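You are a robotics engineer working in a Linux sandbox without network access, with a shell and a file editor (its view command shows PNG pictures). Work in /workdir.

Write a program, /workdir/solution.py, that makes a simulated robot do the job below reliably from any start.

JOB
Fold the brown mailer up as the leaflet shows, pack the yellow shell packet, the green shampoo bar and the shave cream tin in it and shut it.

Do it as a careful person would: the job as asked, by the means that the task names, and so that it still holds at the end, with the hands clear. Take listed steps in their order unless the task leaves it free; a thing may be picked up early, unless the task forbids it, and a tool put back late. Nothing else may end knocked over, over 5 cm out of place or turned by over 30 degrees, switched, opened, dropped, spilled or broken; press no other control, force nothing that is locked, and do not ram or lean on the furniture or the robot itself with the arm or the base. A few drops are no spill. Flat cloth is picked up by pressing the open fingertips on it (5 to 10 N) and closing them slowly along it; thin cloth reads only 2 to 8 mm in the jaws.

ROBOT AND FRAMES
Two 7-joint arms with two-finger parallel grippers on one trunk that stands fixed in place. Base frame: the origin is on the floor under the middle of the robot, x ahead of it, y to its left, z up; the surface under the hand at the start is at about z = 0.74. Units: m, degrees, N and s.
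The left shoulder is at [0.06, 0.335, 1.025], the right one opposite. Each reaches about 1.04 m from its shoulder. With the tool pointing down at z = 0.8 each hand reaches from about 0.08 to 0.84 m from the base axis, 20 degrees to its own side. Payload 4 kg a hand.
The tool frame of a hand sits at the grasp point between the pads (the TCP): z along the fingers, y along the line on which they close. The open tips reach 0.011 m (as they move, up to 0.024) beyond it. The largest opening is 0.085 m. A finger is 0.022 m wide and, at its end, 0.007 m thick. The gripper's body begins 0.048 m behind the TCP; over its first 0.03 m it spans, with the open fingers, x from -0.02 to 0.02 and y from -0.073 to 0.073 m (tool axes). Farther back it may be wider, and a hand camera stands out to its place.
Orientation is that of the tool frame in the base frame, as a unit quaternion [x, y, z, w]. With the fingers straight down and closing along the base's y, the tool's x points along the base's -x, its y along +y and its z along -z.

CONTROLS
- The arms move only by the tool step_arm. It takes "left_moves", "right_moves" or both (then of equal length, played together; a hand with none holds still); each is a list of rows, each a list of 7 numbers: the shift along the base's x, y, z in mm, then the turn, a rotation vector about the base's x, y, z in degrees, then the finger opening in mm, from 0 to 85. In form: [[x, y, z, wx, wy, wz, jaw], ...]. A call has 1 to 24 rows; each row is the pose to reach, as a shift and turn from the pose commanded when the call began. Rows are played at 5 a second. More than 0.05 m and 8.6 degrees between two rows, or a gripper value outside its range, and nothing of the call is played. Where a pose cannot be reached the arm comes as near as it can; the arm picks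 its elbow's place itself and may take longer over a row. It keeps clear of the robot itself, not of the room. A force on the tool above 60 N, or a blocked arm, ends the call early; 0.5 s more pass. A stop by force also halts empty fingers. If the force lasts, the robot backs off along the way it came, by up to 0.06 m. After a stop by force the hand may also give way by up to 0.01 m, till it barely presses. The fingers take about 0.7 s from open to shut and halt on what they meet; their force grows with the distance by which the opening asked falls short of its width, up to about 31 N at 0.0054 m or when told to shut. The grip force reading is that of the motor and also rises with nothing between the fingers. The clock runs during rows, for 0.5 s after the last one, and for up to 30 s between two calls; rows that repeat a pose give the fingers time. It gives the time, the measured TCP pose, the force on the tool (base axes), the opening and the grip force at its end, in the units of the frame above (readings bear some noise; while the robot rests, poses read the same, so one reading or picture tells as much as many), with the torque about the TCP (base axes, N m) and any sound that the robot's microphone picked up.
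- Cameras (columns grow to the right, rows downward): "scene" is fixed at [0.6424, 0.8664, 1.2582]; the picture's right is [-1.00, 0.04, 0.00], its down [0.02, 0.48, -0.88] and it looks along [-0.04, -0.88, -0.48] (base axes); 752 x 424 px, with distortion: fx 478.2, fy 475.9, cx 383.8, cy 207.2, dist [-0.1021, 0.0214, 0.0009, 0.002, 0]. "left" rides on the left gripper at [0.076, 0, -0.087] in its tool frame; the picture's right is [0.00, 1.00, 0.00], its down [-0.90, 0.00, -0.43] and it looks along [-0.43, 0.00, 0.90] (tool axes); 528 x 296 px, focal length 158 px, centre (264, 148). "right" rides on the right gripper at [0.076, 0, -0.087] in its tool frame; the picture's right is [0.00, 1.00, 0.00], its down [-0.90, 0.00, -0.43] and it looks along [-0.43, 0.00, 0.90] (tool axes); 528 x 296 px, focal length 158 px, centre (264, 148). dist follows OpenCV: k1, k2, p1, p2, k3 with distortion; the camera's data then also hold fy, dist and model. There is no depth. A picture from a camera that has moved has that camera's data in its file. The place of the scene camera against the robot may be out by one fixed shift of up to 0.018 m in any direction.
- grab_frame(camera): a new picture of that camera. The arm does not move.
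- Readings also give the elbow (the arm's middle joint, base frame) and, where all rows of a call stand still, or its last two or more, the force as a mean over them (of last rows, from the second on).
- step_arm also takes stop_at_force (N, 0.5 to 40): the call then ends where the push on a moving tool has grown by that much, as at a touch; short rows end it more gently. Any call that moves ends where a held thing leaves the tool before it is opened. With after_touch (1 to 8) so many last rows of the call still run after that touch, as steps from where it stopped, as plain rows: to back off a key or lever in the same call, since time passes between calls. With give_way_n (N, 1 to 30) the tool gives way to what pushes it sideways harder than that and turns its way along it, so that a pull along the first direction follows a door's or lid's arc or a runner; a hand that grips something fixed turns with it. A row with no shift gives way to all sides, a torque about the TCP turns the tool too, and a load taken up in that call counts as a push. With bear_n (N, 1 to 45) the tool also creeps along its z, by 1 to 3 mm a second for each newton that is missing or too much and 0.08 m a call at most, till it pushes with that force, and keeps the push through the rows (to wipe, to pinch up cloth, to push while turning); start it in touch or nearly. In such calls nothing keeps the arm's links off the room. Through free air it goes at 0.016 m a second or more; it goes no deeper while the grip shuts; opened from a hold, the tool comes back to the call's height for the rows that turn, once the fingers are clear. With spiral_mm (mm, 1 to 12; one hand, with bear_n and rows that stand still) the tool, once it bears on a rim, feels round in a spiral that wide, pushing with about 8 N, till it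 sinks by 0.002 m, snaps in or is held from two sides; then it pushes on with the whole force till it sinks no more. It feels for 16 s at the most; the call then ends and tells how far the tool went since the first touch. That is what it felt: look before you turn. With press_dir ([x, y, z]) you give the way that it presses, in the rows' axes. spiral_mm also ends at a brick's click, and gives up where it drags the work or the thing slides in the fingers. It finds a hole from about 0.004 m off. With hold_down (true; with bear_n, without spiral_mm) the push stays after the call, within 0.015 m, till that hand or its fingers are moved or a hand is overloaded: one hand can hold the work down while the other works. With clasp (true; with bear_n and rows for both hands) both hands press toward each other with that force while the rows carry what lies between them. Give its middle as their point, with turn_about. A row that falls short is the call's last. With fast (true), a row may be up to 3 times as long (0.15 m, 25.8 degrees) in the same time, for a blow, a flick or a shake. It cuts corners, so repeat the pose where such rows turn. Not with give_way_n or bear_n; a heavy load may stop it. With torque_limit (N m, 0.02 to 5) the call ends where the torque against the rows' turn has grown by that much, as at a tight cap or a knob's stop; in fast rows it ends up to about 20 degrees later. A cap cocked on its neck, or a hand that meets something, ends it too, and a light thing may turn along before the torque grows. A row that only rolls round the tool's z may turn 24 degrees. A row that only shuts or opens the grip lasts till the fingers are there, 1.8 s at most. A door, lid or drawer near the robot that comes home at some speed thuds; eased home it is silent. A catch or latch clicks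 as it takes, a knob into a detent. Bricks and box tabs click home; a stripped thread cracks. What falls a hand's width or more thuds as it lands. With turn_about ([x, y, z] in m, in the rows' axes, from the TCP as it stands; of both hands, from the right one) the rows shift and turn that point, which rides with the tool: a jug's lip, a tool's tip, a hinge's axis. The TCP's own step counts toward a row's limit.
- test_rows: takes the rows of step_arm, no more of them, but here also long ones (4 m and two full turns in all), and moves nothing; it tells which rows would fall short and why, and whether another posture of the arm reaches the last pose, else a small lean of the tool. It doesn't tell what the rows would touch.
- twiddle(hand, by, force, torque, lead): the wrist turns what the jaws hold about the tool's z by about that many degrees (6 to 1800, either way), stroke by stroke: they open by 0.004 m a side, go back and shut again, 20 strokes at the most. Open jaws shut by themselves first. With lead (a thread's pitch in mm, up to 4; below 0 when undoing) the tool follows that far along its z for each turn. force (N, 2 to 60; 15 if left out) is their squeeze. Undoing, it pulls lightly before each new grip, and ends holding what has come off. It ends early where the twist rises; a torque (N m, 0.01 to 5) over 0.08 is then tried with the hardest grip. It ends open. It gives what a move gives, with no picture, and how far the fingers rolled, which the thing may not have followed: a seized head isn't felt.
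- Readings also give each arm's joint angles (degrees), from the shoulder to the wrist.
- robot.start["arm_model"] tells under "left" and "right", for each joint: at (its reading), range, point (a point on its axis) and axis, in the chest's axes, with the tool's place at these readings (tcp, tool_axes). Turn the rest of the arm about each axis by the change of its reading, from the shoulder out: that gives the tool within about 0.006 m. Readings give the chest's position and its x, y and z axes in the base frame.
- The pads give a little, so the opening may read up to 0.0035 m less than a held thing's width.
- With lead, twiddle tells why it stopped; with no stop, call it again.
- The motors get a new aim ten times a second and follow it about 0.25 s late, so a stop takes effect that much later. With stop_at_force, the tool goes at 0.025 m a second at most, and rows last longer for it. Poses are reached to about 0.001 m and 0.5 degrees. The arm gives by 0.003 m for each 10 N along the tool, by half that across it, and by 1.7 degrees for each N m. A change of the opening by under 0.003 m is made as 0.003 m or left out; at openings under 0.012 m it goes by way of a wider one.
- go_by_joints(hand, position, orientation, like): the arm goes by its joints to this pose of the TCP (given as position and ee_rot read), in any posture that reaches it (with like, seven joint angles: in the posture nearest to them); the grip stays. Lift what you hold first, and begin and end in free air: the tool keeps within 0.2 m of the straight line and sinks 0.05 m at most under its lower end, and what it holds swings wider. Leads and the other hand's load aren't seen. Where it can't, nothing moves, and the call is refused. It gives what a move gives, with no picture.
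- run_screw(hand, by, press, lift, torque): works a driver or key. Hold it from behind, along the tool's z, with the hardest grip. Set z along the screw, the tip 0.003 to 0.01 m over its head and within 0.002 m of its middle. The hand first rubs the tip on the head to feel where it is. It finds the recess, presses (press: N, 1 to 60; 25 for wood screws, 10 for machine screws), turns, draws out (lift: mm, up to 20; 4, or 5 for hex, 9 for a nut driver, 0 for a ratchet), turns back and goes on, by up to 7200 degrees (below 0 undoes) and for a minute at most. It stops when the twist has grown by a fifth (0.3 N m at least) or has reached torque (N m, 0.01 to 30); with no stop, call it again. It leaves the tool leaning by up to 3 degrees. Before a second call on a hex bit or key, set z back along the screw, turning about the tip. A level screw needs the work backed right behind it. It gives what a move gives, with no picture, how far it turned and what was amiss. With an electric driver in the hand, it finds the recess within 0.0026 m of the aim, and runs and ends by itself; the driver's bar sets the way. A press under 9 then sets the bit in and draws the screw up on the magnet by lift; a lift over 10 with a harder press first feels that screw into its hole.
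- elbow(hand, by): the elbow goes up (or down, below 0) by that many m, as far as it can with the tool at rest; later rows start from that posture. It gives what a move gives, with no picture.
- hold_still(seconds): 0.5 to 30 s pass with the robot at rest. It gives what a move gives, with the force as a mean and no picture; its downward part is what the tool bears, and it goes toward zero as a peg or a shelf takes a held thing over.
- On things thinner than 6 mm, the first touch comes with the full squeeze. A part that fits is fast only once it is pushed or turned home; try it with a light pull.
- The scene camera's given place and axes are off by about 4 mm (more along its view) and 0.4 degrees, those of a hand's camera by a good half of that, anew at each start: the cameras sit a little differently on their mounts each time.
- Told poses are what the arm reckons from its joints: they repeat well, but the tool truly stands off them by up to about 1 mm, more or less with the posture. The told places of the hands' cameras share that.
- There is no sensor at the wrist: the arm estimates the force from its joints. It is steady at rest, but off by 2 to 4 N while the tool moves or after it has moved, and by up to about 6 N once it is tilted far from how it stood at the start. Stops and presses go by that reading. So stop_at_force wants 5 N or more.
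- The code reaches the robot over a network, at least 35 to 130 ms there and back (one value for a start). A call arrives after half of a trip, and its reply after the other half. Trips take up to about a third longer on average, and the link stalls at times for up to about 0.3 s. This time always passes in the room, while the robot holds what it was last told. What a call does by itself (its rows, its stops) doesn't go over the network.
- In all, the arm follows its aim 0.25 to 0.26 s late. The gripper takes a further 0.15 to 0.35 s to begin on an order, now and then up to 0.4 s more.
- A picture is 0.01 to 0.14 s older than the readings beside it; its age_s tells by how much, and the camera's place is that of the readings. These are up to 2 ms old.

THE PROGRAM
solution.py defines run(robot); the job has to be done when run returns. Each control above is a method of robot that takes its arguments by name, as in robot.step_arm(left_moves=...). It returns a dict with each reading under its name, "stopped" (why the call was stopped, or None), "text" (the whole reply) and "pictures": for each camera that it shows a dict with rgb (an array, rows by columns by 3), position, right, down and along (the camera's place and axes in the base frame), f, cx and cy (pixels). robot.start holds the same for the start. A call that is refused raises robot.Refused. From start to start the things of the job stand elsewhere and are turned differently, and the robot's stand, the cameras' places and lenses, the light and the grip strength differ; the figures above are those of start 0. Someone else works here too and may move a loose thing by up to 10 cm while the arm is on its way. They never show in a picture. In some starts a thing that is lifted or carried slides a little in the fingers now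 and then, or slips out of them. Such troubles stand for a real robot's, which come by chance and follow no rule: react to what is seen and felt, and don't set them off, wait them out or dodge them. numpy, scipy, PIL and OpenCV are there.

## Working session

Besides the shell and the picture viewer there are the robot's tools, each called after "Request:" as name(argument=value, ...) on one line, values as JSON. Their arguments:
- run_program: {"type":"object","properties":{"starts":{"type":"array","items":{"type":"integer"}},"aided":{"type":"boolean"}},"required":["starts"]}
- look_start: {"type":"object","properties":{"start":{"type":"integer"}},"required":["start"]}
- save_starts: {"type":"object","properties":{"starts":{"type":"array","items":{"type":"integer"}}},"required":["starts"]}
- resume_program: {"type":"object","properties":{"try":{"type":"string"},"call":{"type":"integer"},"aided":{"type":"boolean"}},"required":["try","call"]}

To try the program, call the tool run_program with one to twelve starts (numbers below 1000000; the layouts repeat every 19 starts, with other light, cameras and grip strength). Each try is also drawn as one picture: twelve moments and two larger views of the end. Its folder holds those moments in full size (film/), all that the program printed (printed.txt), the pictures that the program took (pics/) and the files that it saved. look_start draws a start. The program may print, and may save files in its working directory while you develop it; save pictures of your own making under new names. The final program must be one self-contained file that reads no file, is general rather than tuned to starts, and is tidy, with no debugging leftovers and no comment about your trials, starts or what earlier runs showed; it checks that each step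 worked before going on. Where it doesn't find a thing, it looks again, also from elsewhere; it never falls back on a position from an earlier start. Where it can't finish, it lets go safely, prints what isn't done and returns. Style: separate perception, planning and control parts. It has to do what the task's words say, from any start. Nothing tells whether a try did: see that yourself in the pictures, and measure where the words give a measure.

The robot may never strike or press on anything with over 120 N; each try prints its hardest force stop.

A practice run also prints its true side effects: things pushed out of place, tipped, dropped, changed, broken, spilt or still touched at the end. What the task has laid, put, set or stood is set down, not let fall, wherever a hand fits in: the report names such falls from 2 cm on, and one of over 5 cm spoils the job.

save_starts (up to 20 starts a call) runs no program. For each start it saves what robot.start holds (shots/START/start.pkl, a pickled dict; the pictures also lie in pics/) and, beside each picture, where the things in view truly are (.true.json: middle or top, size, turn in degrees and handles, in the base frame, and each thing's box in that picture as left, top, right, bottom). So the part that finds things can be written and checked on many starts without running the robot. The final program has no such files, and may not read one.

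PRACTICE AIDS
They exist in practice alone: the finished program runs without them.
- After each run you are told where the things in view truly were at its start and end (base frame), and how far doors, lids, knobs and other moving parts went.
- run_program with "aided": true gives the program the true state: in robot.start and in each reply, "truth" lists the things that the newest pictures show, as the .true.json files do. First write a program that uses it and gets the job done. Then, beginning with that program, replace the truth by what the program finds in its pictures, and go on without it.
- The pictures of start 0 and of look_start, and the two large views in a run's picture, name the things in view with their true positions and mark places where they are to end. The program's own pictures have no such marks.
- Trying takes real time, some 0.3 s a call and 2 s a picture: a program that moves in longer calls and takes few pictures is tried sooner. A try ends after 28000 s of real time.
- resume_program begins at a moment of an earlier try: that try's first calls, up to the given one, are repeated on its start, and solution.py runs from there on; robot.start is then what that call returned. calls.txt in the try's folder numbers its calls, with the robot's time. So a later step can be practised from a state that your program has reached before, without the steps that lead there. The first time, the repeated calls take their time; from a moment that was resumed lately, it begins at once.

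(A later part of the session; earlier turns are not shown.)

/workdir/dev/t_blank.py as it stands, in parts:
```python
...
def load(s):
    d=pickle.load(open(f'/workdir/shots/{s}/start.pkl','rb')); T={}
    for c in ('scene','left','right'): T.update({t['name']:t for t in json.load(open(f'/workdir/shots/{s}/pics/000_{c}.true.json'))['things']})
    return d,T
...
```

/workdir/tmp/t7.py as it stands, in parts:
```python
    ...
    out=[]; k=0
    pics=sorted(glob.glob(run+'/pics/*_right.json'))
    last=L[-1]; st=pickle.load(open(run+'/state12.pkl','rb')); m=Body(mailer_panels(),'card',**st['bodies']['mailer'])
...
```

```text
truly, at the end (base frame, m): brown mailer middle [0.46, 0.255, 0.741], turned -88.0 degrees; brown mailer right wall top middle [0.463, 0.159, 0.813], turned to 89.1 degrees (shut 90.0, open 0.0); brown mailer right outer wall middle [0.464, 0.156, 0.777], turned to 89.6 degrees (shut 90.0, open 0.0); brown mailer right lid wing middle [0.465, 0.171, 0.784], turned to 97.3 degrees (shut 90.0, open 0.0); brown mailer right inner wall middle [0.463, 0.163, 0.778], turned to 90.3 degrees (shut 90.0, open 0.0); brown mailer left wall top middle [0.457, 0.35, 0.813], turned to 87.8 degrees (shut 90.0, open 0.0); brown mailer left outer wall middle [0.457, 0.353, 0.777], turned to 89.6 degrees (shut 90.0, open 0.0); brown mailer left lid wing middle [0.459, 0.339, 0.784], turned to 96.2 degrees (shut 90.0, open 0.0); brown mailer lid middle [0.461, 0.255, 0.81], turned to 91.3 degrees (shut 90.0, open 0.0); brown mailer front wall middle [0.401, 0.253, 0.777], turned to 89.4 degrees (shut 90.0, open 0.0); brown mailer tuck flap middle [0.404, 0.253, 0.776], turned to 88.3 degrees (shut 90.0, open 0.0); brown mailer back wall middle [0.519, 0.257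, 0.777], turned to 91.0 degrees (shut 90.0, open 0.0); brown goods board middle [0.517, -0.122, 0.744], turned -152.0 degrees
truly, parts that move: brown mailer back wall turns from 90 (shut) to 0 (open) degrees: -0 at the start, -0 to 162.4 on the way, 91 at the end; brown mailer left back ear turns from 90 (shut) to 0 (open) degrees: 0 at the start, -78.1 to 150.6 on the way, 89.5 at the end; brown mailer lid turns from 90 (shut) to 0 (open) degrees: -0 at the start, -16.3 to 91.4 on the way, 91.3 at the end; brown mailer left lid wing turns from 90 (shut) to 0 (open) degrees: 0 at the start, -11 to 165.5 on the way, 96.2 at the end; brown mailer left outer wall turns from 90 (shut) to 0 (open) degrees: -0 at the start, -0 to 90.3 on the way, 89.6 at the end; brown mailer left wall top turns from 90 (shut) to 0 (open) degrees: 0 at the start, -0.4 to 99.5 on the way, 87.8 at the end; brown mailer right back ear turns from 90 (shut) to 0 (open) degrees: 0 at the start, -78.1 to 148.4 on the way, 89.5 at the end; brown mailer right inner wall turns from 90 (shut) to 0 (open) degrees: 0 at the start, 0 to 108.9 on the way, 90.3 at the end
The mailer is folded, packed and shut.

start 106: the program ran to its end; ended at 821 s after 460 calls; force stops 0; side effects: none; picture: runs/051_start106/film.png
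truly, at the start (base frame, m): brown mailer middle [0.428, 0.174, 0.741], turned -109.0 degrees; yellow shell packet middle [0.557, -0.282, 0.756], turned -144.0 degrees; brown mailer inside top [0.432, 0.173, 0.743], turned -109.0 degrees; green shampoo bar middle [0.509, -0.218, 0.756], turned -144.0 degrees; shave cream tin middle [0.462, -0.154, 0.756], turned -144.0 degrees; brown goods board middle [0.509, -0.218, 0.744], turned -144.0 degrees; brown mailer front wall middle [0.339, 0.205, 0.741], turned to 0.0 degrees (shut 90.0, open 0.0); brown mailer back wall middle [0.517, 0.143, 0.741], turned to -0.0 degrees (shut 90.0, open 0.0); brown mailer right outer wall middle [0.384, 0.048, 0.741], turned to -0.0 degrees (shut 90.0, open 0.0); brown mailer left outer wall middle [0.472, 0.301, 0.741], turned to -0.0 degrees (shut 90.0, open 0.0); brown mailer right front ear middle [0.3, 0.09, 0.741], turned to -0.0 degrees (shut 90.0, open 0.0); brown mailer left front ear middle [0.38, 0.32, 0.741], turned to -0.0 degrees (shut 90.0, open 0.0); brown mailer right back ear middle [0.476, 0.029, 0.741], turned to 0.0 degrees (shut 90.0, open 0.0); brown mailer left back ear middle [0.556, 0.259, 0.741], turned to 0.0 degrees (shut 90.0, open 0.0); brown mailer right lid wing middle [0.568, 0.006, 0.741], turned to 0.0 degrees (shut 90.0, open 0.0); brown mailer right wall top middle [0.371, 0.011, 0.741], turned to 0.0 degrees (shut 90.0, open 0.0)
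truly, at the end (base frame, m): brown mailer right wall top middle [0.471, 0.133, 0.812], turned to 93.7 degrees (shut 90.0, open 0.0); brown mailer right outer wall middle [0.471, 0.129, 0.777], turned to 89.6 degrees (shut 90.0, open 0.0); brown mailer right lid wing middle [0.473, 0.144, 0.784], turned to 98.1 degrees (shut 90.0, open 0.0); brown mailer right inner wall middle [0.471, 0.136, 0.777], turned to 85.8 degrees (shut 90.0, open 0.0); brown mailer left wall top middle [0.483, 0.323, 0.812], turned to 93.7 degrees (shut 90.0, open 0.0); brown mailer left outer wall middle [0.484, 0.326, 0.777], turned to 89.6 degrees (shut 90.0, open 0.0); brown mailer left lid wing middle [0.484, 0.311, 0.784], turned to 97.6 degrees (shut 90.0, open 0.0); brown mailer lid middle [0.477, 0.228, 0.81], turned to 91.3 degrees (shut 90.0, open 0.0); brown mailer front wall middle [0.418, 0.232, 0.777], turned to 89.4 degrees (shut 90.0, open 0.0); brown mailer tuck flap middle [0.421, 0.231, 0.776], turned to 88.3 degrees (shut 90.0, open 0.0); brown mailer back wall middle [0.535, 0.224, 0.777], turned to 91.0 degrees (shut 90.0, open 0.0); teal t-shirt middle [0.661, 0.743, 0.772], its own corners (two of the hem, then the upper outer ends) [[0.665, 0.664, 0.741], [0.657, 0.736, 0.741], [0.759, 0.792, 0.741], [0.584, 0.688, 0.741]], the middle of its top edge [0.684, 0.827, 0.745], 20% lying open; brown goods board middle [0.509, -0.218, 0.744], turned -144.0 degrees
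truly, parts that move: brown mailer front wall turns from 90 (shut) to 0 (open) degrees: 0 at the start, 0 to 163.2 on the way, 89.4 at the end; brown mailer back wall turns from 90 (shut) to 0 (open) degrees: -0 at the start, -0 to 162.3 on the way, 91 at the end; brown mailer right outer wall turns from 90 (shut) to 0 (open) degrees: -0 at the start, -0.1 to 90.4 on the way, 89.6 at the end; brown mailer left outer wall turns from 90 (shut) to 0 (open) degrees: -0 at the start, -0 to 90.3 on the way, 89.6 at the end; brown mailer right front ear turns from 90 (shut) to 0 (open) degrees: -0 at the start, -78.8 to 144.2 on the way, 89.5 at the end; brown mailer left front ear turns from 90 (shut) to 0 (open) degrees: -0 at the start, -78.8 to 145.3 on the way, 89.5 at the end; brown mailer right back ear turns from 90 (shut) to 0 (open) degrees: 0 at the start, -77.7 to 148.8 on the way, 89.5 at the end; brown mailer left back ear turns from 90 (shut) to 0 (open) degrees: 0 at the start, -77.7 to 147.3 on the way, 89.5 at the end
The mailer is folded, packed and shut.

start 107: the program ran to its end; ended at 828 s after 452 calls; force stops 0; side effects: none; picture: runs/051_start107/film.png
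truly, at the start (base frame, m): brown mailer middle [0.478, 0.145, 0.741], turned -90.0 degrees; yellow shell packet middle [0.511, -0.251, 0.756], turned 84.0 degrees; brown mailer inside top [0.482, 0.145, 0.743], turned -90.0 degrees; green shampoo bar middle [0.591, -0.259, 0.756], turned 84.0 degrees; shave cream tin middle [0.671, -0.267, 0.756], turned 84.0 degrees; brown mailer back wall middle [0.573, 0.144, 0.741], turned to -0.0 degrees (shut 90.0, open 0.0); brown mailer right back ear middle [0.571, 0.023, 0.741], turned to 0.0 degrees (shut 90.0, open 0.0); brown mailer right outer wall middle [0.477, 0.011, 0.741], turned to -0.0 degrees (shut 90.0, open 0.0); brown mailer left back ear middle [0.572, 0.265, 0.741], turned to 0.0 degrees (shut 90.0, open 0.0); brown mailer lid middle [0.666, 0.144, 0.741], turned to -0.0 degrees (shut 90.0, open 0.0); brown mailer front wall middle [0.384, 0.145, 0.741], turned to 0.0 degrees (shut 90.0, open 0.0); brown mailer left outer wall middle [0.479, 0.279, 0.741], turned to -0.0 degrees (shut 90.0, open 0.0); brown mailer right wall top middle [0.477, -0.028, 0.741], turned to 0.0 degrees (shut 90.0, open 0.0); brown mailer right lid wing middle [0.665, 0.03, 0.741], turned to 0.0 degrees (shut 90.0, open 0.0); brown mailer right front ear middle [0.384, 0.024, 0.741], turned to -0.0 degrees (shut 90.0, open 0.0); brown mailer left lid wing middle [0.666, 0.257, 0.741], turned to 0.0 degrees (shut 90.0, open 0.0)
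truly, at the end (base frame, m): brown mailer right wall top middle [0.463, 0.131, 0.812], turned to 92.9 degrees (shut 90.0, open 0.0); brown mailer right outer wall middle [0.463, 0.128, 0.777], turned to 89.6 degrees (shut 90.0, open 0.0); brown mailer right lid wing middle [0.464, 0.143, 0.784], turned to 97.8 degrees (shut 90.0, open 0.0); brown mailer right inner wall middle [0.463, 0.135, 0.777], turned to 86.6 degrees (shut 90.0, open 0.0); brown mailer left wall top middle [0.463, 0.321, 0.813], turned to 85.2 degrees (shut 90.0, open 0.0); brown mailer left outer wall middle [0.463, 0.325, 0.777], turned to 89.6 degrees (shut 90.0, open 0.0); brown mailer left lid wing middle [0.465, 0.31, 0.784], turned to 97.6 degrees (shut 90.0, open 0.0); brown mailer lid middle [0.463, 0.226, 0.81], turned to 91.2 degrees (shut 90.0, open 0.0); brown mailer front wall middle [0.404, 0.226, 0.777], turned to 89.3 degrees (shut 90.0, open 0.0); brown mailer tuck flap middle [0.407, 0.226, 0.776], turned to 88.4 degrees (shut 90.0, open 0.0); brown mailer back wall middle [0.522, 0.226, 0.777], turned to 91.1 degrees (shut 90.0, open 0.0); teal t-shirt middle [0.71, 0.643, 0.772], its own corners (two of the hem, then the upper outer ends) [[0.715, 0.564, 0.741], [0.707, 0.636, 0.741], [0.809, 0.693, 0.741], [0.634, 0.588, 0.741]], the middle of its top edge [0.733, 0.727, 0.745], 20% lying open; brown goods board middle [0.591, -0.259, 0.744], turned 84.0 degrees
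truly, parts that move: brown mailer back wall turns from 90 (shut) to 0 (open) degrees: -0 at the start, -0 to 162.4 on the way, 91.1 at the end; brown mailer right back ear turns from 90 (shut) to 0 (open) degrees: 0 at the start, -78.2 to 149.1 on the way, 89.5 at the end; brown mailer right outer wall turns from 90 (shut) to 0 (open) degrees: -0 at the start, -0 to 90.4 on the way, 89.6 at the end; brown mailer left back ear turns from 90 (shut) to 0 (open) degrees: 0 at the start, -78.2 to 145 on the way, 89.5 at the end; brown mailer lid turns from 90 (shut) to 0 (open) degrees: -0 at the start, -15.5 to 91.3 on the way, 91.2 at the end; brown mailer front wall turns from 90 (shut) to 0 (open) degrees: 0 at the start, 0 to 163 on the way, 89.3 at the end; brown mailer left outer wall turns from 90 (shut) to 0 (open) degrees: -0 at the start, -0 to 90.3 on the way, 89.6 at the end; brown mailer right wall top turns from 90 (shut) to 0 (open) degrees: 0 at the start, -0.3 to 99.4 on the way, 92.9 at the end
The mailer is folded, packed and shut.

start 108: the program ran to its end; ended at 820 s after 448 calls; force stops 0; side effects: none; picture: runs/051_start108/film.png
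truly, at the start (base frame, m): brown mailer middle [0.409, 0.266, 0.741], turned -100.0 degrees; yellow shell packet middle [0.535, -0.149, 0.756], turned 99.0 degrees; brown mailer inside top [0.413, 0.265, 0.743], turned -100.0 degrees; green shampoo bar middle [0.614, -0.136, 0.756], turned 99.0 degrees; shave cream tin middle [0.693, -0.123, 0.756], turned 99.0 degrees; brown goods board middle [0.614, -0.136, 0.744], turned 99.0 degrees; brown mailer left back ear middle [0.522, 0.369, 0.741], turned to 0.0 degrees (shut 90.0, open 0.0); brown mailer left lid wing middle [0.614, 0.345, 0.741], turned to 0.0 degrees (shut 90.0, open 0.0); brown mailer left outer wall middle [0.432, 0.398, 0.741], turned to -0.0 degrees (shut 90.0, open 0.0); brown mailer back wall middle [0.503, 0.25, 0.741], turned to -0.0 degrees (shut 90.0, open 0.0); brown mailer left wall top middle [0.439, 0.436, 0.741], turned to 0.0 degrees (shut 90.0, open 0.0); brown mailer lid middle [0.594, 0.234, 0.741], turned to -0.0 degrees (shut 90.0, open 0.0); brown mailer left inner wall middle [0.446, 0.474, 0.741], turned to 0.0 degrees (shut 90.0, open 0.0); brown mailer left front ear middle [0.338, 0.401, 0.741], turned to -0.0 degrees (shut 90.0, open 0.0); brown mailer tuck flap middle [0.682, 0.218, 0.741], turned to -0.0 degrees (shut 90.0, open 0.0); brown mailer front wall middle [0.317, 0.282, 0.741], turned to -0.0 degrees (shut 90.0, open 0.0)
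truly, at the end (base frame, m): brown mailer right wall top middle [0.46, 0.129, 0.812], turned to 91.4 degrees (shut 90.0, open 0.0); brown mailer right outer wall middle [0.46, 0.126, 0.777], turned to 89.6 degrees (shut 90.0, open 0.0); brown mailer right lid wing middle [0.463, 0.14, 0.784], turned to 96.4 degrees (shut 90.0, open 0.0); brown mailer right inner wall middle [0.461, 0.133, 0.777], turned to 88.0 degrees (shut 90.0, open 0.0); brown mailer left wall top middle [0.478, 0.319, 0.812], turned to 93.7 degrees (shut 90.0, open 0.0); brown mailer left outer wall middle [0.478, 0.322, 0.777], turned to 89.6 degrees (shut 90.0, open 0.0); brown mailer left lid wing middle [0.478, 0.307, 0.784], turned to 97.7 degrees (shut 90.0, open 0.0); brown mailer lid middle [0.469, 0.224, 0.81], turned to 91.2 degrees (shut 90.0, open 0.0); brown mailer front wall middle [0.41, 0.229, 0.777], turned to 89.3 degrees (shut 90.0, open 0.0); brown mailer tuck flap middle [0.413, 0.229, 0.776], turned to 88.4 degrees (shut 90.0, open 0.0); brown mailer back wall middle [0.527, 0.218, 0.777], turned to 91.1 degrees (shut 90.0, open 0.0); brown goods board middle [0.614, -0.136, 0.744], turned 99.0 degrees; teal t-shirt middle [0.71, 0.793, 0.772], its own corners (two of the hem, then the upper outer ends) [[0.715, 0.714, 0.741], [0.707, 0.786, 0.741], [0.809, 0.843, 0.741], [0.634, 0.738, 0.741]], the middle of its top edge [0.733, 0.877, 0.745], 20% lying open
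truly, parts that move: brown mailer left back ear turns from 90 (shut) to 0 (open) degrees: 0 at the start, -77.8 to 150.1 on the way, 89.5 at the end; brown mailer left lid wing turns from 90 (shut) to 0 (open) degrees: 0 at the start, -13.5 to 167.8 on the way, 97.7 at the end; brown mailer left outer wall turns from 90 (shut) to 0 (open) degrees: -0 at the start, -0 to 90.3 on the way, 89.6 at the end; brown mailer back wall turns from 90 (shut) to 0 (open) degrees: -0 at the start, -0 to 162.3 on the way, 91.1 at the end; brown mailer left wall top turns from 90 (shut) to 0 (open) degrees: 0 at the start, -0.3 to 99.4 on the way, 93.7 at the end; brown mailer lid turns from 90 (shut) to 0 (open) degrees: -0 at the start, -13.5 to 91.3 on the way, 91.2 at the end; brown mailer left inner wall turns from 90 (shut) to 0 (open) degrees: 0 at the start, 0 to 108.4 on the way, 85.7 at the end; brown mailer left front ear turns from 90 (shut) to 0 (open) degrees: -0 at the start, -78.8 to 144.5 on the way, 89.5 at the end
The mailer is folded, packed and shut.

start 109: the program ran to its end; ended at 830 s after 467 calls; force stops 0; side effects: none; picture: runs/051_start109/film.png
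truly, at the start (base frame, m): brown mailer middle [0.471, 0.112, 0.741], turned -68.0 degrees; yellow shell packet middle [0.515, -0.335, 0.756], turned 152.0 degrees; brown mailer inside top [0.474, 0.114, 0.743], turned -68.0 degrees; green shampoo bar middle [0.552, -0.264, 0.756], turned 152.0 degrees; shave cream tin middle [0.589, -0.193, 0.756], turned 152.0 degrees; brown goods board middle [0.552, -0.264, 0.744], turned 152.0 degrees; brown mailer back wall middle [0.559, 0.147, 0.741], turned to -0.0 degrees (shut 90.0, open 0.0); brown mailer left back ear middle [0.512, 0.259, 0.741], turned to 0.0 degrees (shut 90.0, open 0.0); brown mailer lid middle [0.645, 0.181, 0.741], turned to -0.0 degrees (shut 90.0, open 0.0); brown mailer left outer wall middle [0.421, 0.237, 0.741], turned to -0.0 degrees (shut 90.0, open 0.0); brown mailer right back ear middle [0.602, 0.034, 0.741], turned to 0.0 degrees (shut 90.0, open 0.0); brown mailer right inner wall middle [0.548, -0.084, 0.741], turned to 0.0 degrees (shut 90.0, open 0.0); brown mailer front wall middle [0.383, 0.077, 0.741], turned to 0.0 degrees (shut 90.0, open 0.0); brown mailer left lid wing middle [0.603, 0.287, 0.741], turned to 0.0 degrees (shut 90.0, open 0.0); brown mailer right outer wall middle [0.52, -0.012, 0.741], turned to -0.0 degrees (shut 90.0, open 0.0); brown mailer left wall top middle [0.407, 0.273, 0.741], turned to 0.0 degrees (shut 90.0, open 0.0)
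truly, at the end (base frame, m): brown mailer middle [0.462, 0.224, 0.741], turned -90.0 degrees; brown mailer right wall top middle [0.461, 0.128, 0.812], turned to 93.6 degrees (shut 90.0, open 0.0); brown mailer right outer wall middle [0.461, 0.125, 0.777], turned to 89.6 degrees (shut 90.0, open 0.0); brown mailer right lid wing middle [0.463, 0.14, 0.784], turned to 97.8 degrees (shut 90.0, open 0.0); brown mailer right inner wall middle [0.461, 0.132, 0.777], turned to 85.8 degrees (shut 90.0, open 0.0); brown mailer left wall top middle [0.462, 0.319, 0.812], turned to 93.7 degrees (shut 90.0, open 0.0); brown mailer left outer wall middle [0.462, 0.322, 0.777], turned to 89.6 degrees (shut 90.0, open 0.0); brown mailer left lid wing middle [0.464, 0.308, 0.784], turned to 96.4 degrees (shut 90.0, open 0.0); brown mailer lid middle [0.462, 0.224, 0.81], turned to 91.2 degrees (shut 90.0, open 0.0); brown mailer front wall middle [0.402, 0.224, 0.777], turned to 89.3 degrees (shut 90.0, open 0.0); brown mailer tuck flap middle [0.405, 0.224, 0.776], turned to 88.4 degrees (shut 90.0, open 0.0); brown mailer back wall middle [0.52, 0.223, 0.777], turned to 91.1 degrees (shut 90.0, open 0.0); teal t-shirt middle [0.66, 0.643, 0.772], its own corners (two of the hem, then the upper outer ends) [[0.665, 0.564, 0.741], [0.657, 0.636, 0.741], [0.759, 0.693, 0.741], [0.584, 0.588, 0.741]], the middle of its top edge [0.683, 0.727, 0.745], 20% lying open; brown goods board middle [0.552, -0.264, 0.744], turned 152.0 degrees
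truly, parts that move: brown mailer back wall turns from 90 (shut) to 0 (open) degrees: -0 at the start, -0 to 161.9 on the way, 91.1 at the end; brown mailer left back ear turns from 90 (shut) to 0 (open) degrees: 0 at the start, -76.5 to 149.2 on the way, 89.5 at the end; brown mailer lid turns from 90 (shut) to 0 (open) degrees: -0 at the start, -13.7 to 91.3 on the way, 91.2 at the end; brown mailer left outer wall turns from 90 (shut) to 0 (open) degrees: -0 at the start, -0 to 90.3 on the way, 89.6 at the end; brown mailer right back ear turns from 90 (shut) to 0 (open) degrees: 0 at the start, -76.5 to 144.9 on the way, 89.5 at the end; brown mailer right inner wall turns from 90 (shut) to 0 (open) degrees: 0 at the start, 0 to 109 on the way, 85.8 at the end; brown mailer front wall turns from 90 (shut) to 0 (open) degrees: 0 at the start, 0 to 163.2 on the way, 89.3 at the end; brown mailer left lid wing turns from 90 (shut) to 0 (open) degrees: 0 at the start, -12.9 to 165.8 on the way, 96.4 at the end
The mailer is folded, packed and shut.

start 110: the program ran to its end; ended at 808 s after 458 calls; force stops 0; side effects: none; picture: runs/051_start110/film.png
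truly, at the start (base frame, m): brown mailer middle [0.456, 0.247, 0.741], turned -69.0 degrees; yellow shell packet middle [0.415, -0.226, 0.756], turned 126.0 degrees; brown mailer inside top [0.46, 0.248, 0.743], turned -69.0 degrees; green shampoo bar middle [0.48, -0.179, 0.756], turned 126.0 degrees; shave cream tin middle [0.545, -0.133, 0.756], turned 126.0 degrees; brown goods board middle [0.48, -0.179, 0.744], turned 126.0 degrees; brown mailer right inner wall middle [0.53, 0.049, 0.741], turned to 0.0 degrees (shut 90.0, open 0.0); brown mailer back wall middle [0.545, 0.28, 0.741], turned to -0.0 degrees (shut 90.0, open 0.0); brown mailer left outer wall middle [0.409, 0.372, 0.741], turned to -0.0 degrees (shut 90.0, open 0.0); brown mailer left back ear middle [0.501, 0.393, 0.741], turned to 0.0 degrees (shut 90.0, open 0.0); brown mailer front wall middle [0.368, 0.214, 0.741], turned to 0.0 degrees (shut 90.0, open 0.0); brown mailer right wall top middle [0.517, 0.085, 0.741], turned to 0.0 degrees (shut 90.0, open 0.0); brown mailer left wall top middle [0.395, 0.409, 0.741], turned to 0.0 degrees (shut 90.0, open 0.0); brown mailer left front ear middle [0.326, 0.328, 0.741], turned to -0.0 degrees (shut 90.0, open 0.0); brown mailer left inner wall middle [0.382, 0.444, 0.741], turned to 0.0 degrees (shut 90.0, open 0.0); brown mailer lid middle [0.632, 0.313, 0.741], turned to -0.0 degrees (shut 90.0, open 0.0)
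truly, at the end (base frame, m): brown mailer middle [0.47, 0.227, 0.741], turned -92.0 degrees; brown mailer right wall top middle [0.466, 0.132, 0.812], turned to 91.9 degrees (shut 90.0, open 0.0); brown mailer right outer wall middle [0.465, 0.129, 0.777], turned to 89.6 degrees (shut 90.0, open 0.0); brown mailer right lid wing middle [0.467, 0.145, 0.784], turned to 99.1 degrees (shut 90.0, open 0.0); brown mailer right inner wall middle [0.466, 0.136, 0.777], turned to 87.5 degrees (shut 90.0, open 0.0); brown mailer left wall top middle [0.474, 0.322, 0.812], turned to 93.7 degrees (shut 90.0, open 0.0); brown mailer left outer wall middle [0.474, 0.326, 0.777], turned to 89.6 degrees (shut 90.0, open 0.0); brown mailer left lid wing middle [0.475, 0.312, 0.784], turned to 95.1 degrees (shut 90.0, open 0.0); brown mailer lid middle [0.47, 0.227, 0.81], turned to 91.2 degrees (shut 90.0, open 0.0); brown mailer front wall middle [0.41, 0.23, 0.777], turned to 89.3 degrees (shut 90.0, open 0.0); brown mailer tuck flap middle [0.413, 0.23, 0.776], turned to 88.4 degrees (shut 90.0, open 0.0); brown mailer back wall middle [0.528, 0.225, 0.777], turned to 91.0 degrees (shut 90.0, open 0.0); brown goods board middle [0.48, -0.179, 0.744], turned 126.0 degrees; teal t-shirt middle [0.66, 0.793, 0.772], its own corners (two of the hem, then the upper outer ends) [[0.665, 0.714, 0.741], [0.657, 0.786, 0.741], [0.759, 0.843, 0.741], [0.584, 0.738, 0.741]], the middle of its top edge [0.683, 0.877, 0.745], 20% lying open
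truly, parts that move: brown mailer right inner wall turns from 90 (shut) to 0 (open) degrees: 0 at the start, 0 to 109.4 on the way, 87.5 at the end; brown mailer back wall turns from 90 (shut) to 0 (open) degrees: -0 at the start, -0 to 162.2 on the way, 91 at the end; brown mailer left outer wall turns from 90 (shut) to 0 (open) degrees: -0 at the start, -0 to 90.3 on the way, 89.6 at the end; brown mailer left back ear turns from 90 (shut) to 0 (open) degrees: 0 at the start, -77.5 to 147.2 on the way, 89.5 at the end; brown mailer front wall turns from 90 (shut) to 0 (open) degrees: 0 at the start, 0 to 163.3 on the way, 89.3 at the end; brown mailer right wall top turns from 90 (shut) to 0 (open) degrees: 0 at the start, -0.3 to 99.3 on the way, 91.9 at the end; brown mailer left wall top turns from 90 (shut) to 0 (open) degrees: 0 at the start, -0.4 to 99.5 on the way, 93.7 at the end; brown mailer left front ear turns from 90 (shut) to 0 (open) degrees: -0 at the start, -78.8 to 142.7 on the way, 89.5 at the end
The mailer is folded, packed and shut.

start 111: the program ran to its end; ended at 785 s after 452 calls; force stops 0; side effects: none; picture: runs/051_start111/film.png
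truly, at the start (base frame, m): brown mailer middle [0.507, 0.048, 0.741], turned -21.0 degrees; yellow shell packet middle [0.495, -0.221, 0.756], turned 23.0 degrees; brown mailer inside top [0.509, 0.052, 0.743], turned -21.0 degrees; green shampoo bar middle [0.526, -0.295, 0.756], turned 23.0 degrees; shave cream tin middle [0.557, -0.369, 0.756], turned 23.0 degrees; brown goods board middle [0.526, -0.295, 0.744], turned 23.0 degrees; brown mailer back wall middle [0.54, 0.136, 0.741], turned to -0.0 degrees (shut 90.0, open 0.0); brown mailer right outer wall middle [0.633, 0.001, 0.741], turned to -0.0 degrees (shut 90.0, open 0.0); brown mailer right back ear middle [0.653, 0.092, 0.741], turned to 0.0 degrees (shut 90.0, open 0.0); brown mailer front wall middle [0.474, -0.04, 0.741], turned to 0.0 degrees (shut 90.0, open 0.0); brown mailer right wall top middle [0.669, -0.013, 0.741], turned to 0.0 degrees (shut 90.0, open 0.0); brown mailer right front ear middle [0.588, -0.082, 0.741], turned to -0.0 degrees (shut 90.0, open 0.0); brown mailer left outer wall middle [0.382, 0.095, 0.741], turned to -0.0 degrees (shut 90.0, open 0.0); brown mailer left back ear middle [0.426, 0.178, 0.741], turned to 0.0 degrees (shut 90.0, open 0.0); brown mailer lid middle [0.573, 0.223, 0.741], turned to -0.0 degrees (shut 90.0, open 0.0); brown mailer right lid wing middle [0.679, 0.183, 0.741], turned to 0.0 degrees (shut 90.0, open 0.0)
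truly, at the end (base frame, m): brown mailer middle [0.467, 0.223, 0.741], turned -89.0 degrees; brown mailer right wall top middle [0.468, 0.128, 0.812], turned to 93.5 degrees (shut 90.0, open 0.0); brown mailer right outer wall middle [0.468, 0.125, 0.777], turned to 89.6 degrees (shut 90.0, open 0.0); brown mailer right lid wing middle [0.469, 0.139, 0.784], turned to 95.7 degrees (shut 90.0, open 0.0); brown mailer right inner wall middle [0.468, 0.132, 0.777], turned to 85.9 degrees (shut 90.0, open 0.0); brown mailer left wall top middle [0.466, 0.319, 0.813], turned to 90.4 degrees (shut 90.0, open 0.0); brown mailer left outer wall middle [0.466, 0.322, 0.777], turned to 89.6 degrees (shut 90.0, open 0.0); brown mailer left lid wing middle [0.467, 0.306, 0.784], turned to 98.4 degrees (shut 90.0, open 0.0); brown mailer lid middle [0.467, 0.223, 0.81], turned to 91.2 degrees (shut 90.0, open 0.0); brown mailer front wall middle [0.407, 0.223, 0.777], turned to 89.3 degrees (shut 90.0, open 0.0); brown mailer tuck flap middle [0.41, 0.223, 0.776], turned to 88.4 degrees (shut 90.0, open 0.0); brown mailer back wall middle [0.525, 0.224, 0.777], turned to 91.1 degrees (shut 90.0, open 0.0); teal t-shirt middle [0.711, 0.643, 0.772], its own corners (two of the hem, then the upper outer ends) [[0.715, 0.564, 0.741], [0.707, 0.636, 0.741], [0.809, 0.692, 0.741], [0.634, 0.588, 0.741]], the middle of its top edge [0.734, 0.727, 0.745], 20% lying open; brown goods board middle [0.526, -0.295, 0.744], turned 23.0 degrees
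truly, parts that move: brown mailer back wall turns from 90 (shut) to 0 (open) degrees: -0 at the start, -0 to 162.5 on the way, 91.1 at the end; brown mailer right outer wall turns from 90 (shut) to 0 (open) degrees: -0 at the start, -0 to 90.4 on the way, 89.6 at the end; brown mailer right back ear turns from 90 (shut) to 0 (open) degrees: 0 at the start, -78.4 to 146.6 on the way, 89.5 at the end; brown mailer front wall turns from 90 (shut) to 0 (open) degrees: 0 at the start, 0 to 163.1 on the way, 89.3 at the end; brown mailer right wall top turns from 90 (shut) to 0 (open) degrees: 0 at the start, -0.3 to 99.5 on the way, 93.5 at the end; brown mailer right front ear turns from 90 (shut) to 0 (open) degrees: -0 at the start, -78.8 to 146 on the way, 89.5 at the end; brown mailer left outer wall turns from 90 (shut) to 0 (open) degrees: -0 at the start, -0 to 90.3 on the way, 89.6 at the end; brown mailer left back ear turns from 90 (shut) to 0 (open) degrees: 0 at the start, -78.4 to 148.6 on the way, 89.5 at the end
The mailer is folded, packed and shut.
```

```bash
cd /workdir; ls runs/051_start100 runs/051_start100/film; ls runs/051_start100/pics | wc -l; ls runs/051_start100/pics | tail -8; f=$(ls runs/051_start100/pics/*.json | tail -1); cat $f | head -30
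```

```text
runs/051_start100:
calls.txt
film
film.png
pics
printed.txt
solution.py

runs/051_start100/film:
00_0s.png
01_47s.png
02_74s.png
03_110s.png
04_163s.png
05_207s.png
06_290s.png
07_358s.png
08_498s.png
09_682s.png
10_757s.png
11_858s.png
256
513_left.json
513_left.png
514_right.json
514_right.png
527_left.json
527_left.png
528_right.json
528_right.png
{"position": [0.4337, 0.1347, 0.9799], "right": [0.8532, -0.5212, -0.0232], "down": [-0.4588, -0.7706, 0.4424], "along": [-0.2485, -0.3668, -0.8965], "f": 158.2, "cx": 264.0, "cy": 148.0, "age_s": 0.048}
```

```bash
cd /workdir; cat > dev/verify.py <<'E'
"""verify.py RUNPREFIX: last picture from above the open box + last scene frame, per start -> tmp/v.png"""
import sys,glob,json,cv2,numpy as np
tiles=[]
for d in sorted(glob.glob(f'/workdir/runs/{sys.argv[1]}_start*')):
    P=[f for f in sorted(glob.glob(d+'/pics/*_right.json')) if (lambda j:0.34<j['position'][0]<0.42 and 0.19<j['position'][1]<0.40 and 0.93<j['position'][2]<0.97 and j['along'][0]>0.35)(json.load(open(f)))]
    a=cv2.imread(P[-1][:-4]+'png')[40:260,154:374] if P else np.zeros((220,220,3),np.uint8)
    b=cv2.imread(sorted(glob.glob(d+'/film/*.png'))[-1]); h,w=b.shape[:2]; b=cv2.resize(b[int(h*.25):,int(w*.27):int(w*.77)],(260,220))
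    t=np.hstack([a,b]); cv2.putText(t,d.split('start')[-1],(4,18),0,.6,(0,255,255),2); tiles.append(t)
while len(tiles)%3: tiles.append(tiles[0]*0)
cv2.imwrite('/workdir/tmp/v.png',np.vstack([np.hstack(tiles[i:i+3]) for i in range(0,len(tiles),3)]))
E
python3 dev/verify.py 051
```

```text
(no output)
```

View /workdir/tmp/v.png

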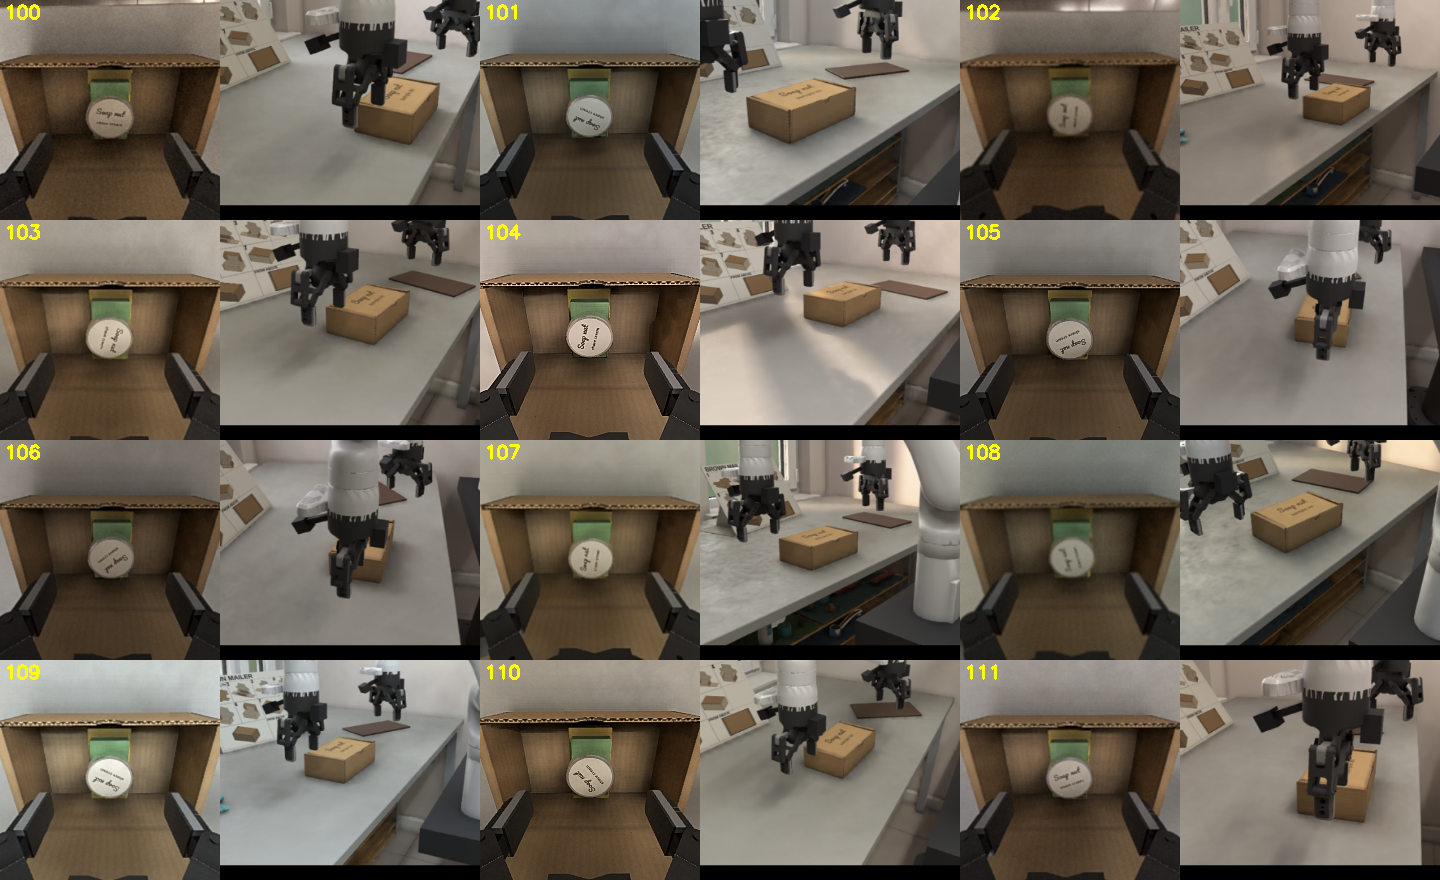

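```bash
cd /workdir; ls tmp/*.png | head -30
```

```text
tmp/a.png
tmp/b.png
tmp/m0.png
tmp/m12.png
tmp/m18.png
tmp/m6.png
tmp/v.png
```

```bash
cd /workdir; python3 - <<'E'
import cv2,glob,json,numpy as np
# a close hand-camera / scene view of the leaflet
a=cv2.imread('runs/051_start110/film/00_0s.png'); b=cv2.imread('runs/051_start109/film/00_0s.png'); print(a.shape)
s=cv2.imread('start0/pics/000_scene.png'); print(s.shape)
c=cv2.imread('runs/050_start22/film/'+sorted(__import__('os').listdir('runs/050_start22/film'))[3])
c=cv2.resize(c[60:330,0:300],None,fx=3,fy=3,interpolation=cv2.INTER_CUBIC)
s=cv2.resize(s,(int(s.shape[1]*c.shape[0]/s.shape[0]*.7),int(c.shape[0]*.7))); s=np.pad(s,((0,c.shape[0]-s.shape[0]),(0,0),(0,0)))
cv2.imwrite('tmp/a.png',np.hstack([c,s]))
E
```

```text
(400, 640, 3)
(424, 752, 3)
```

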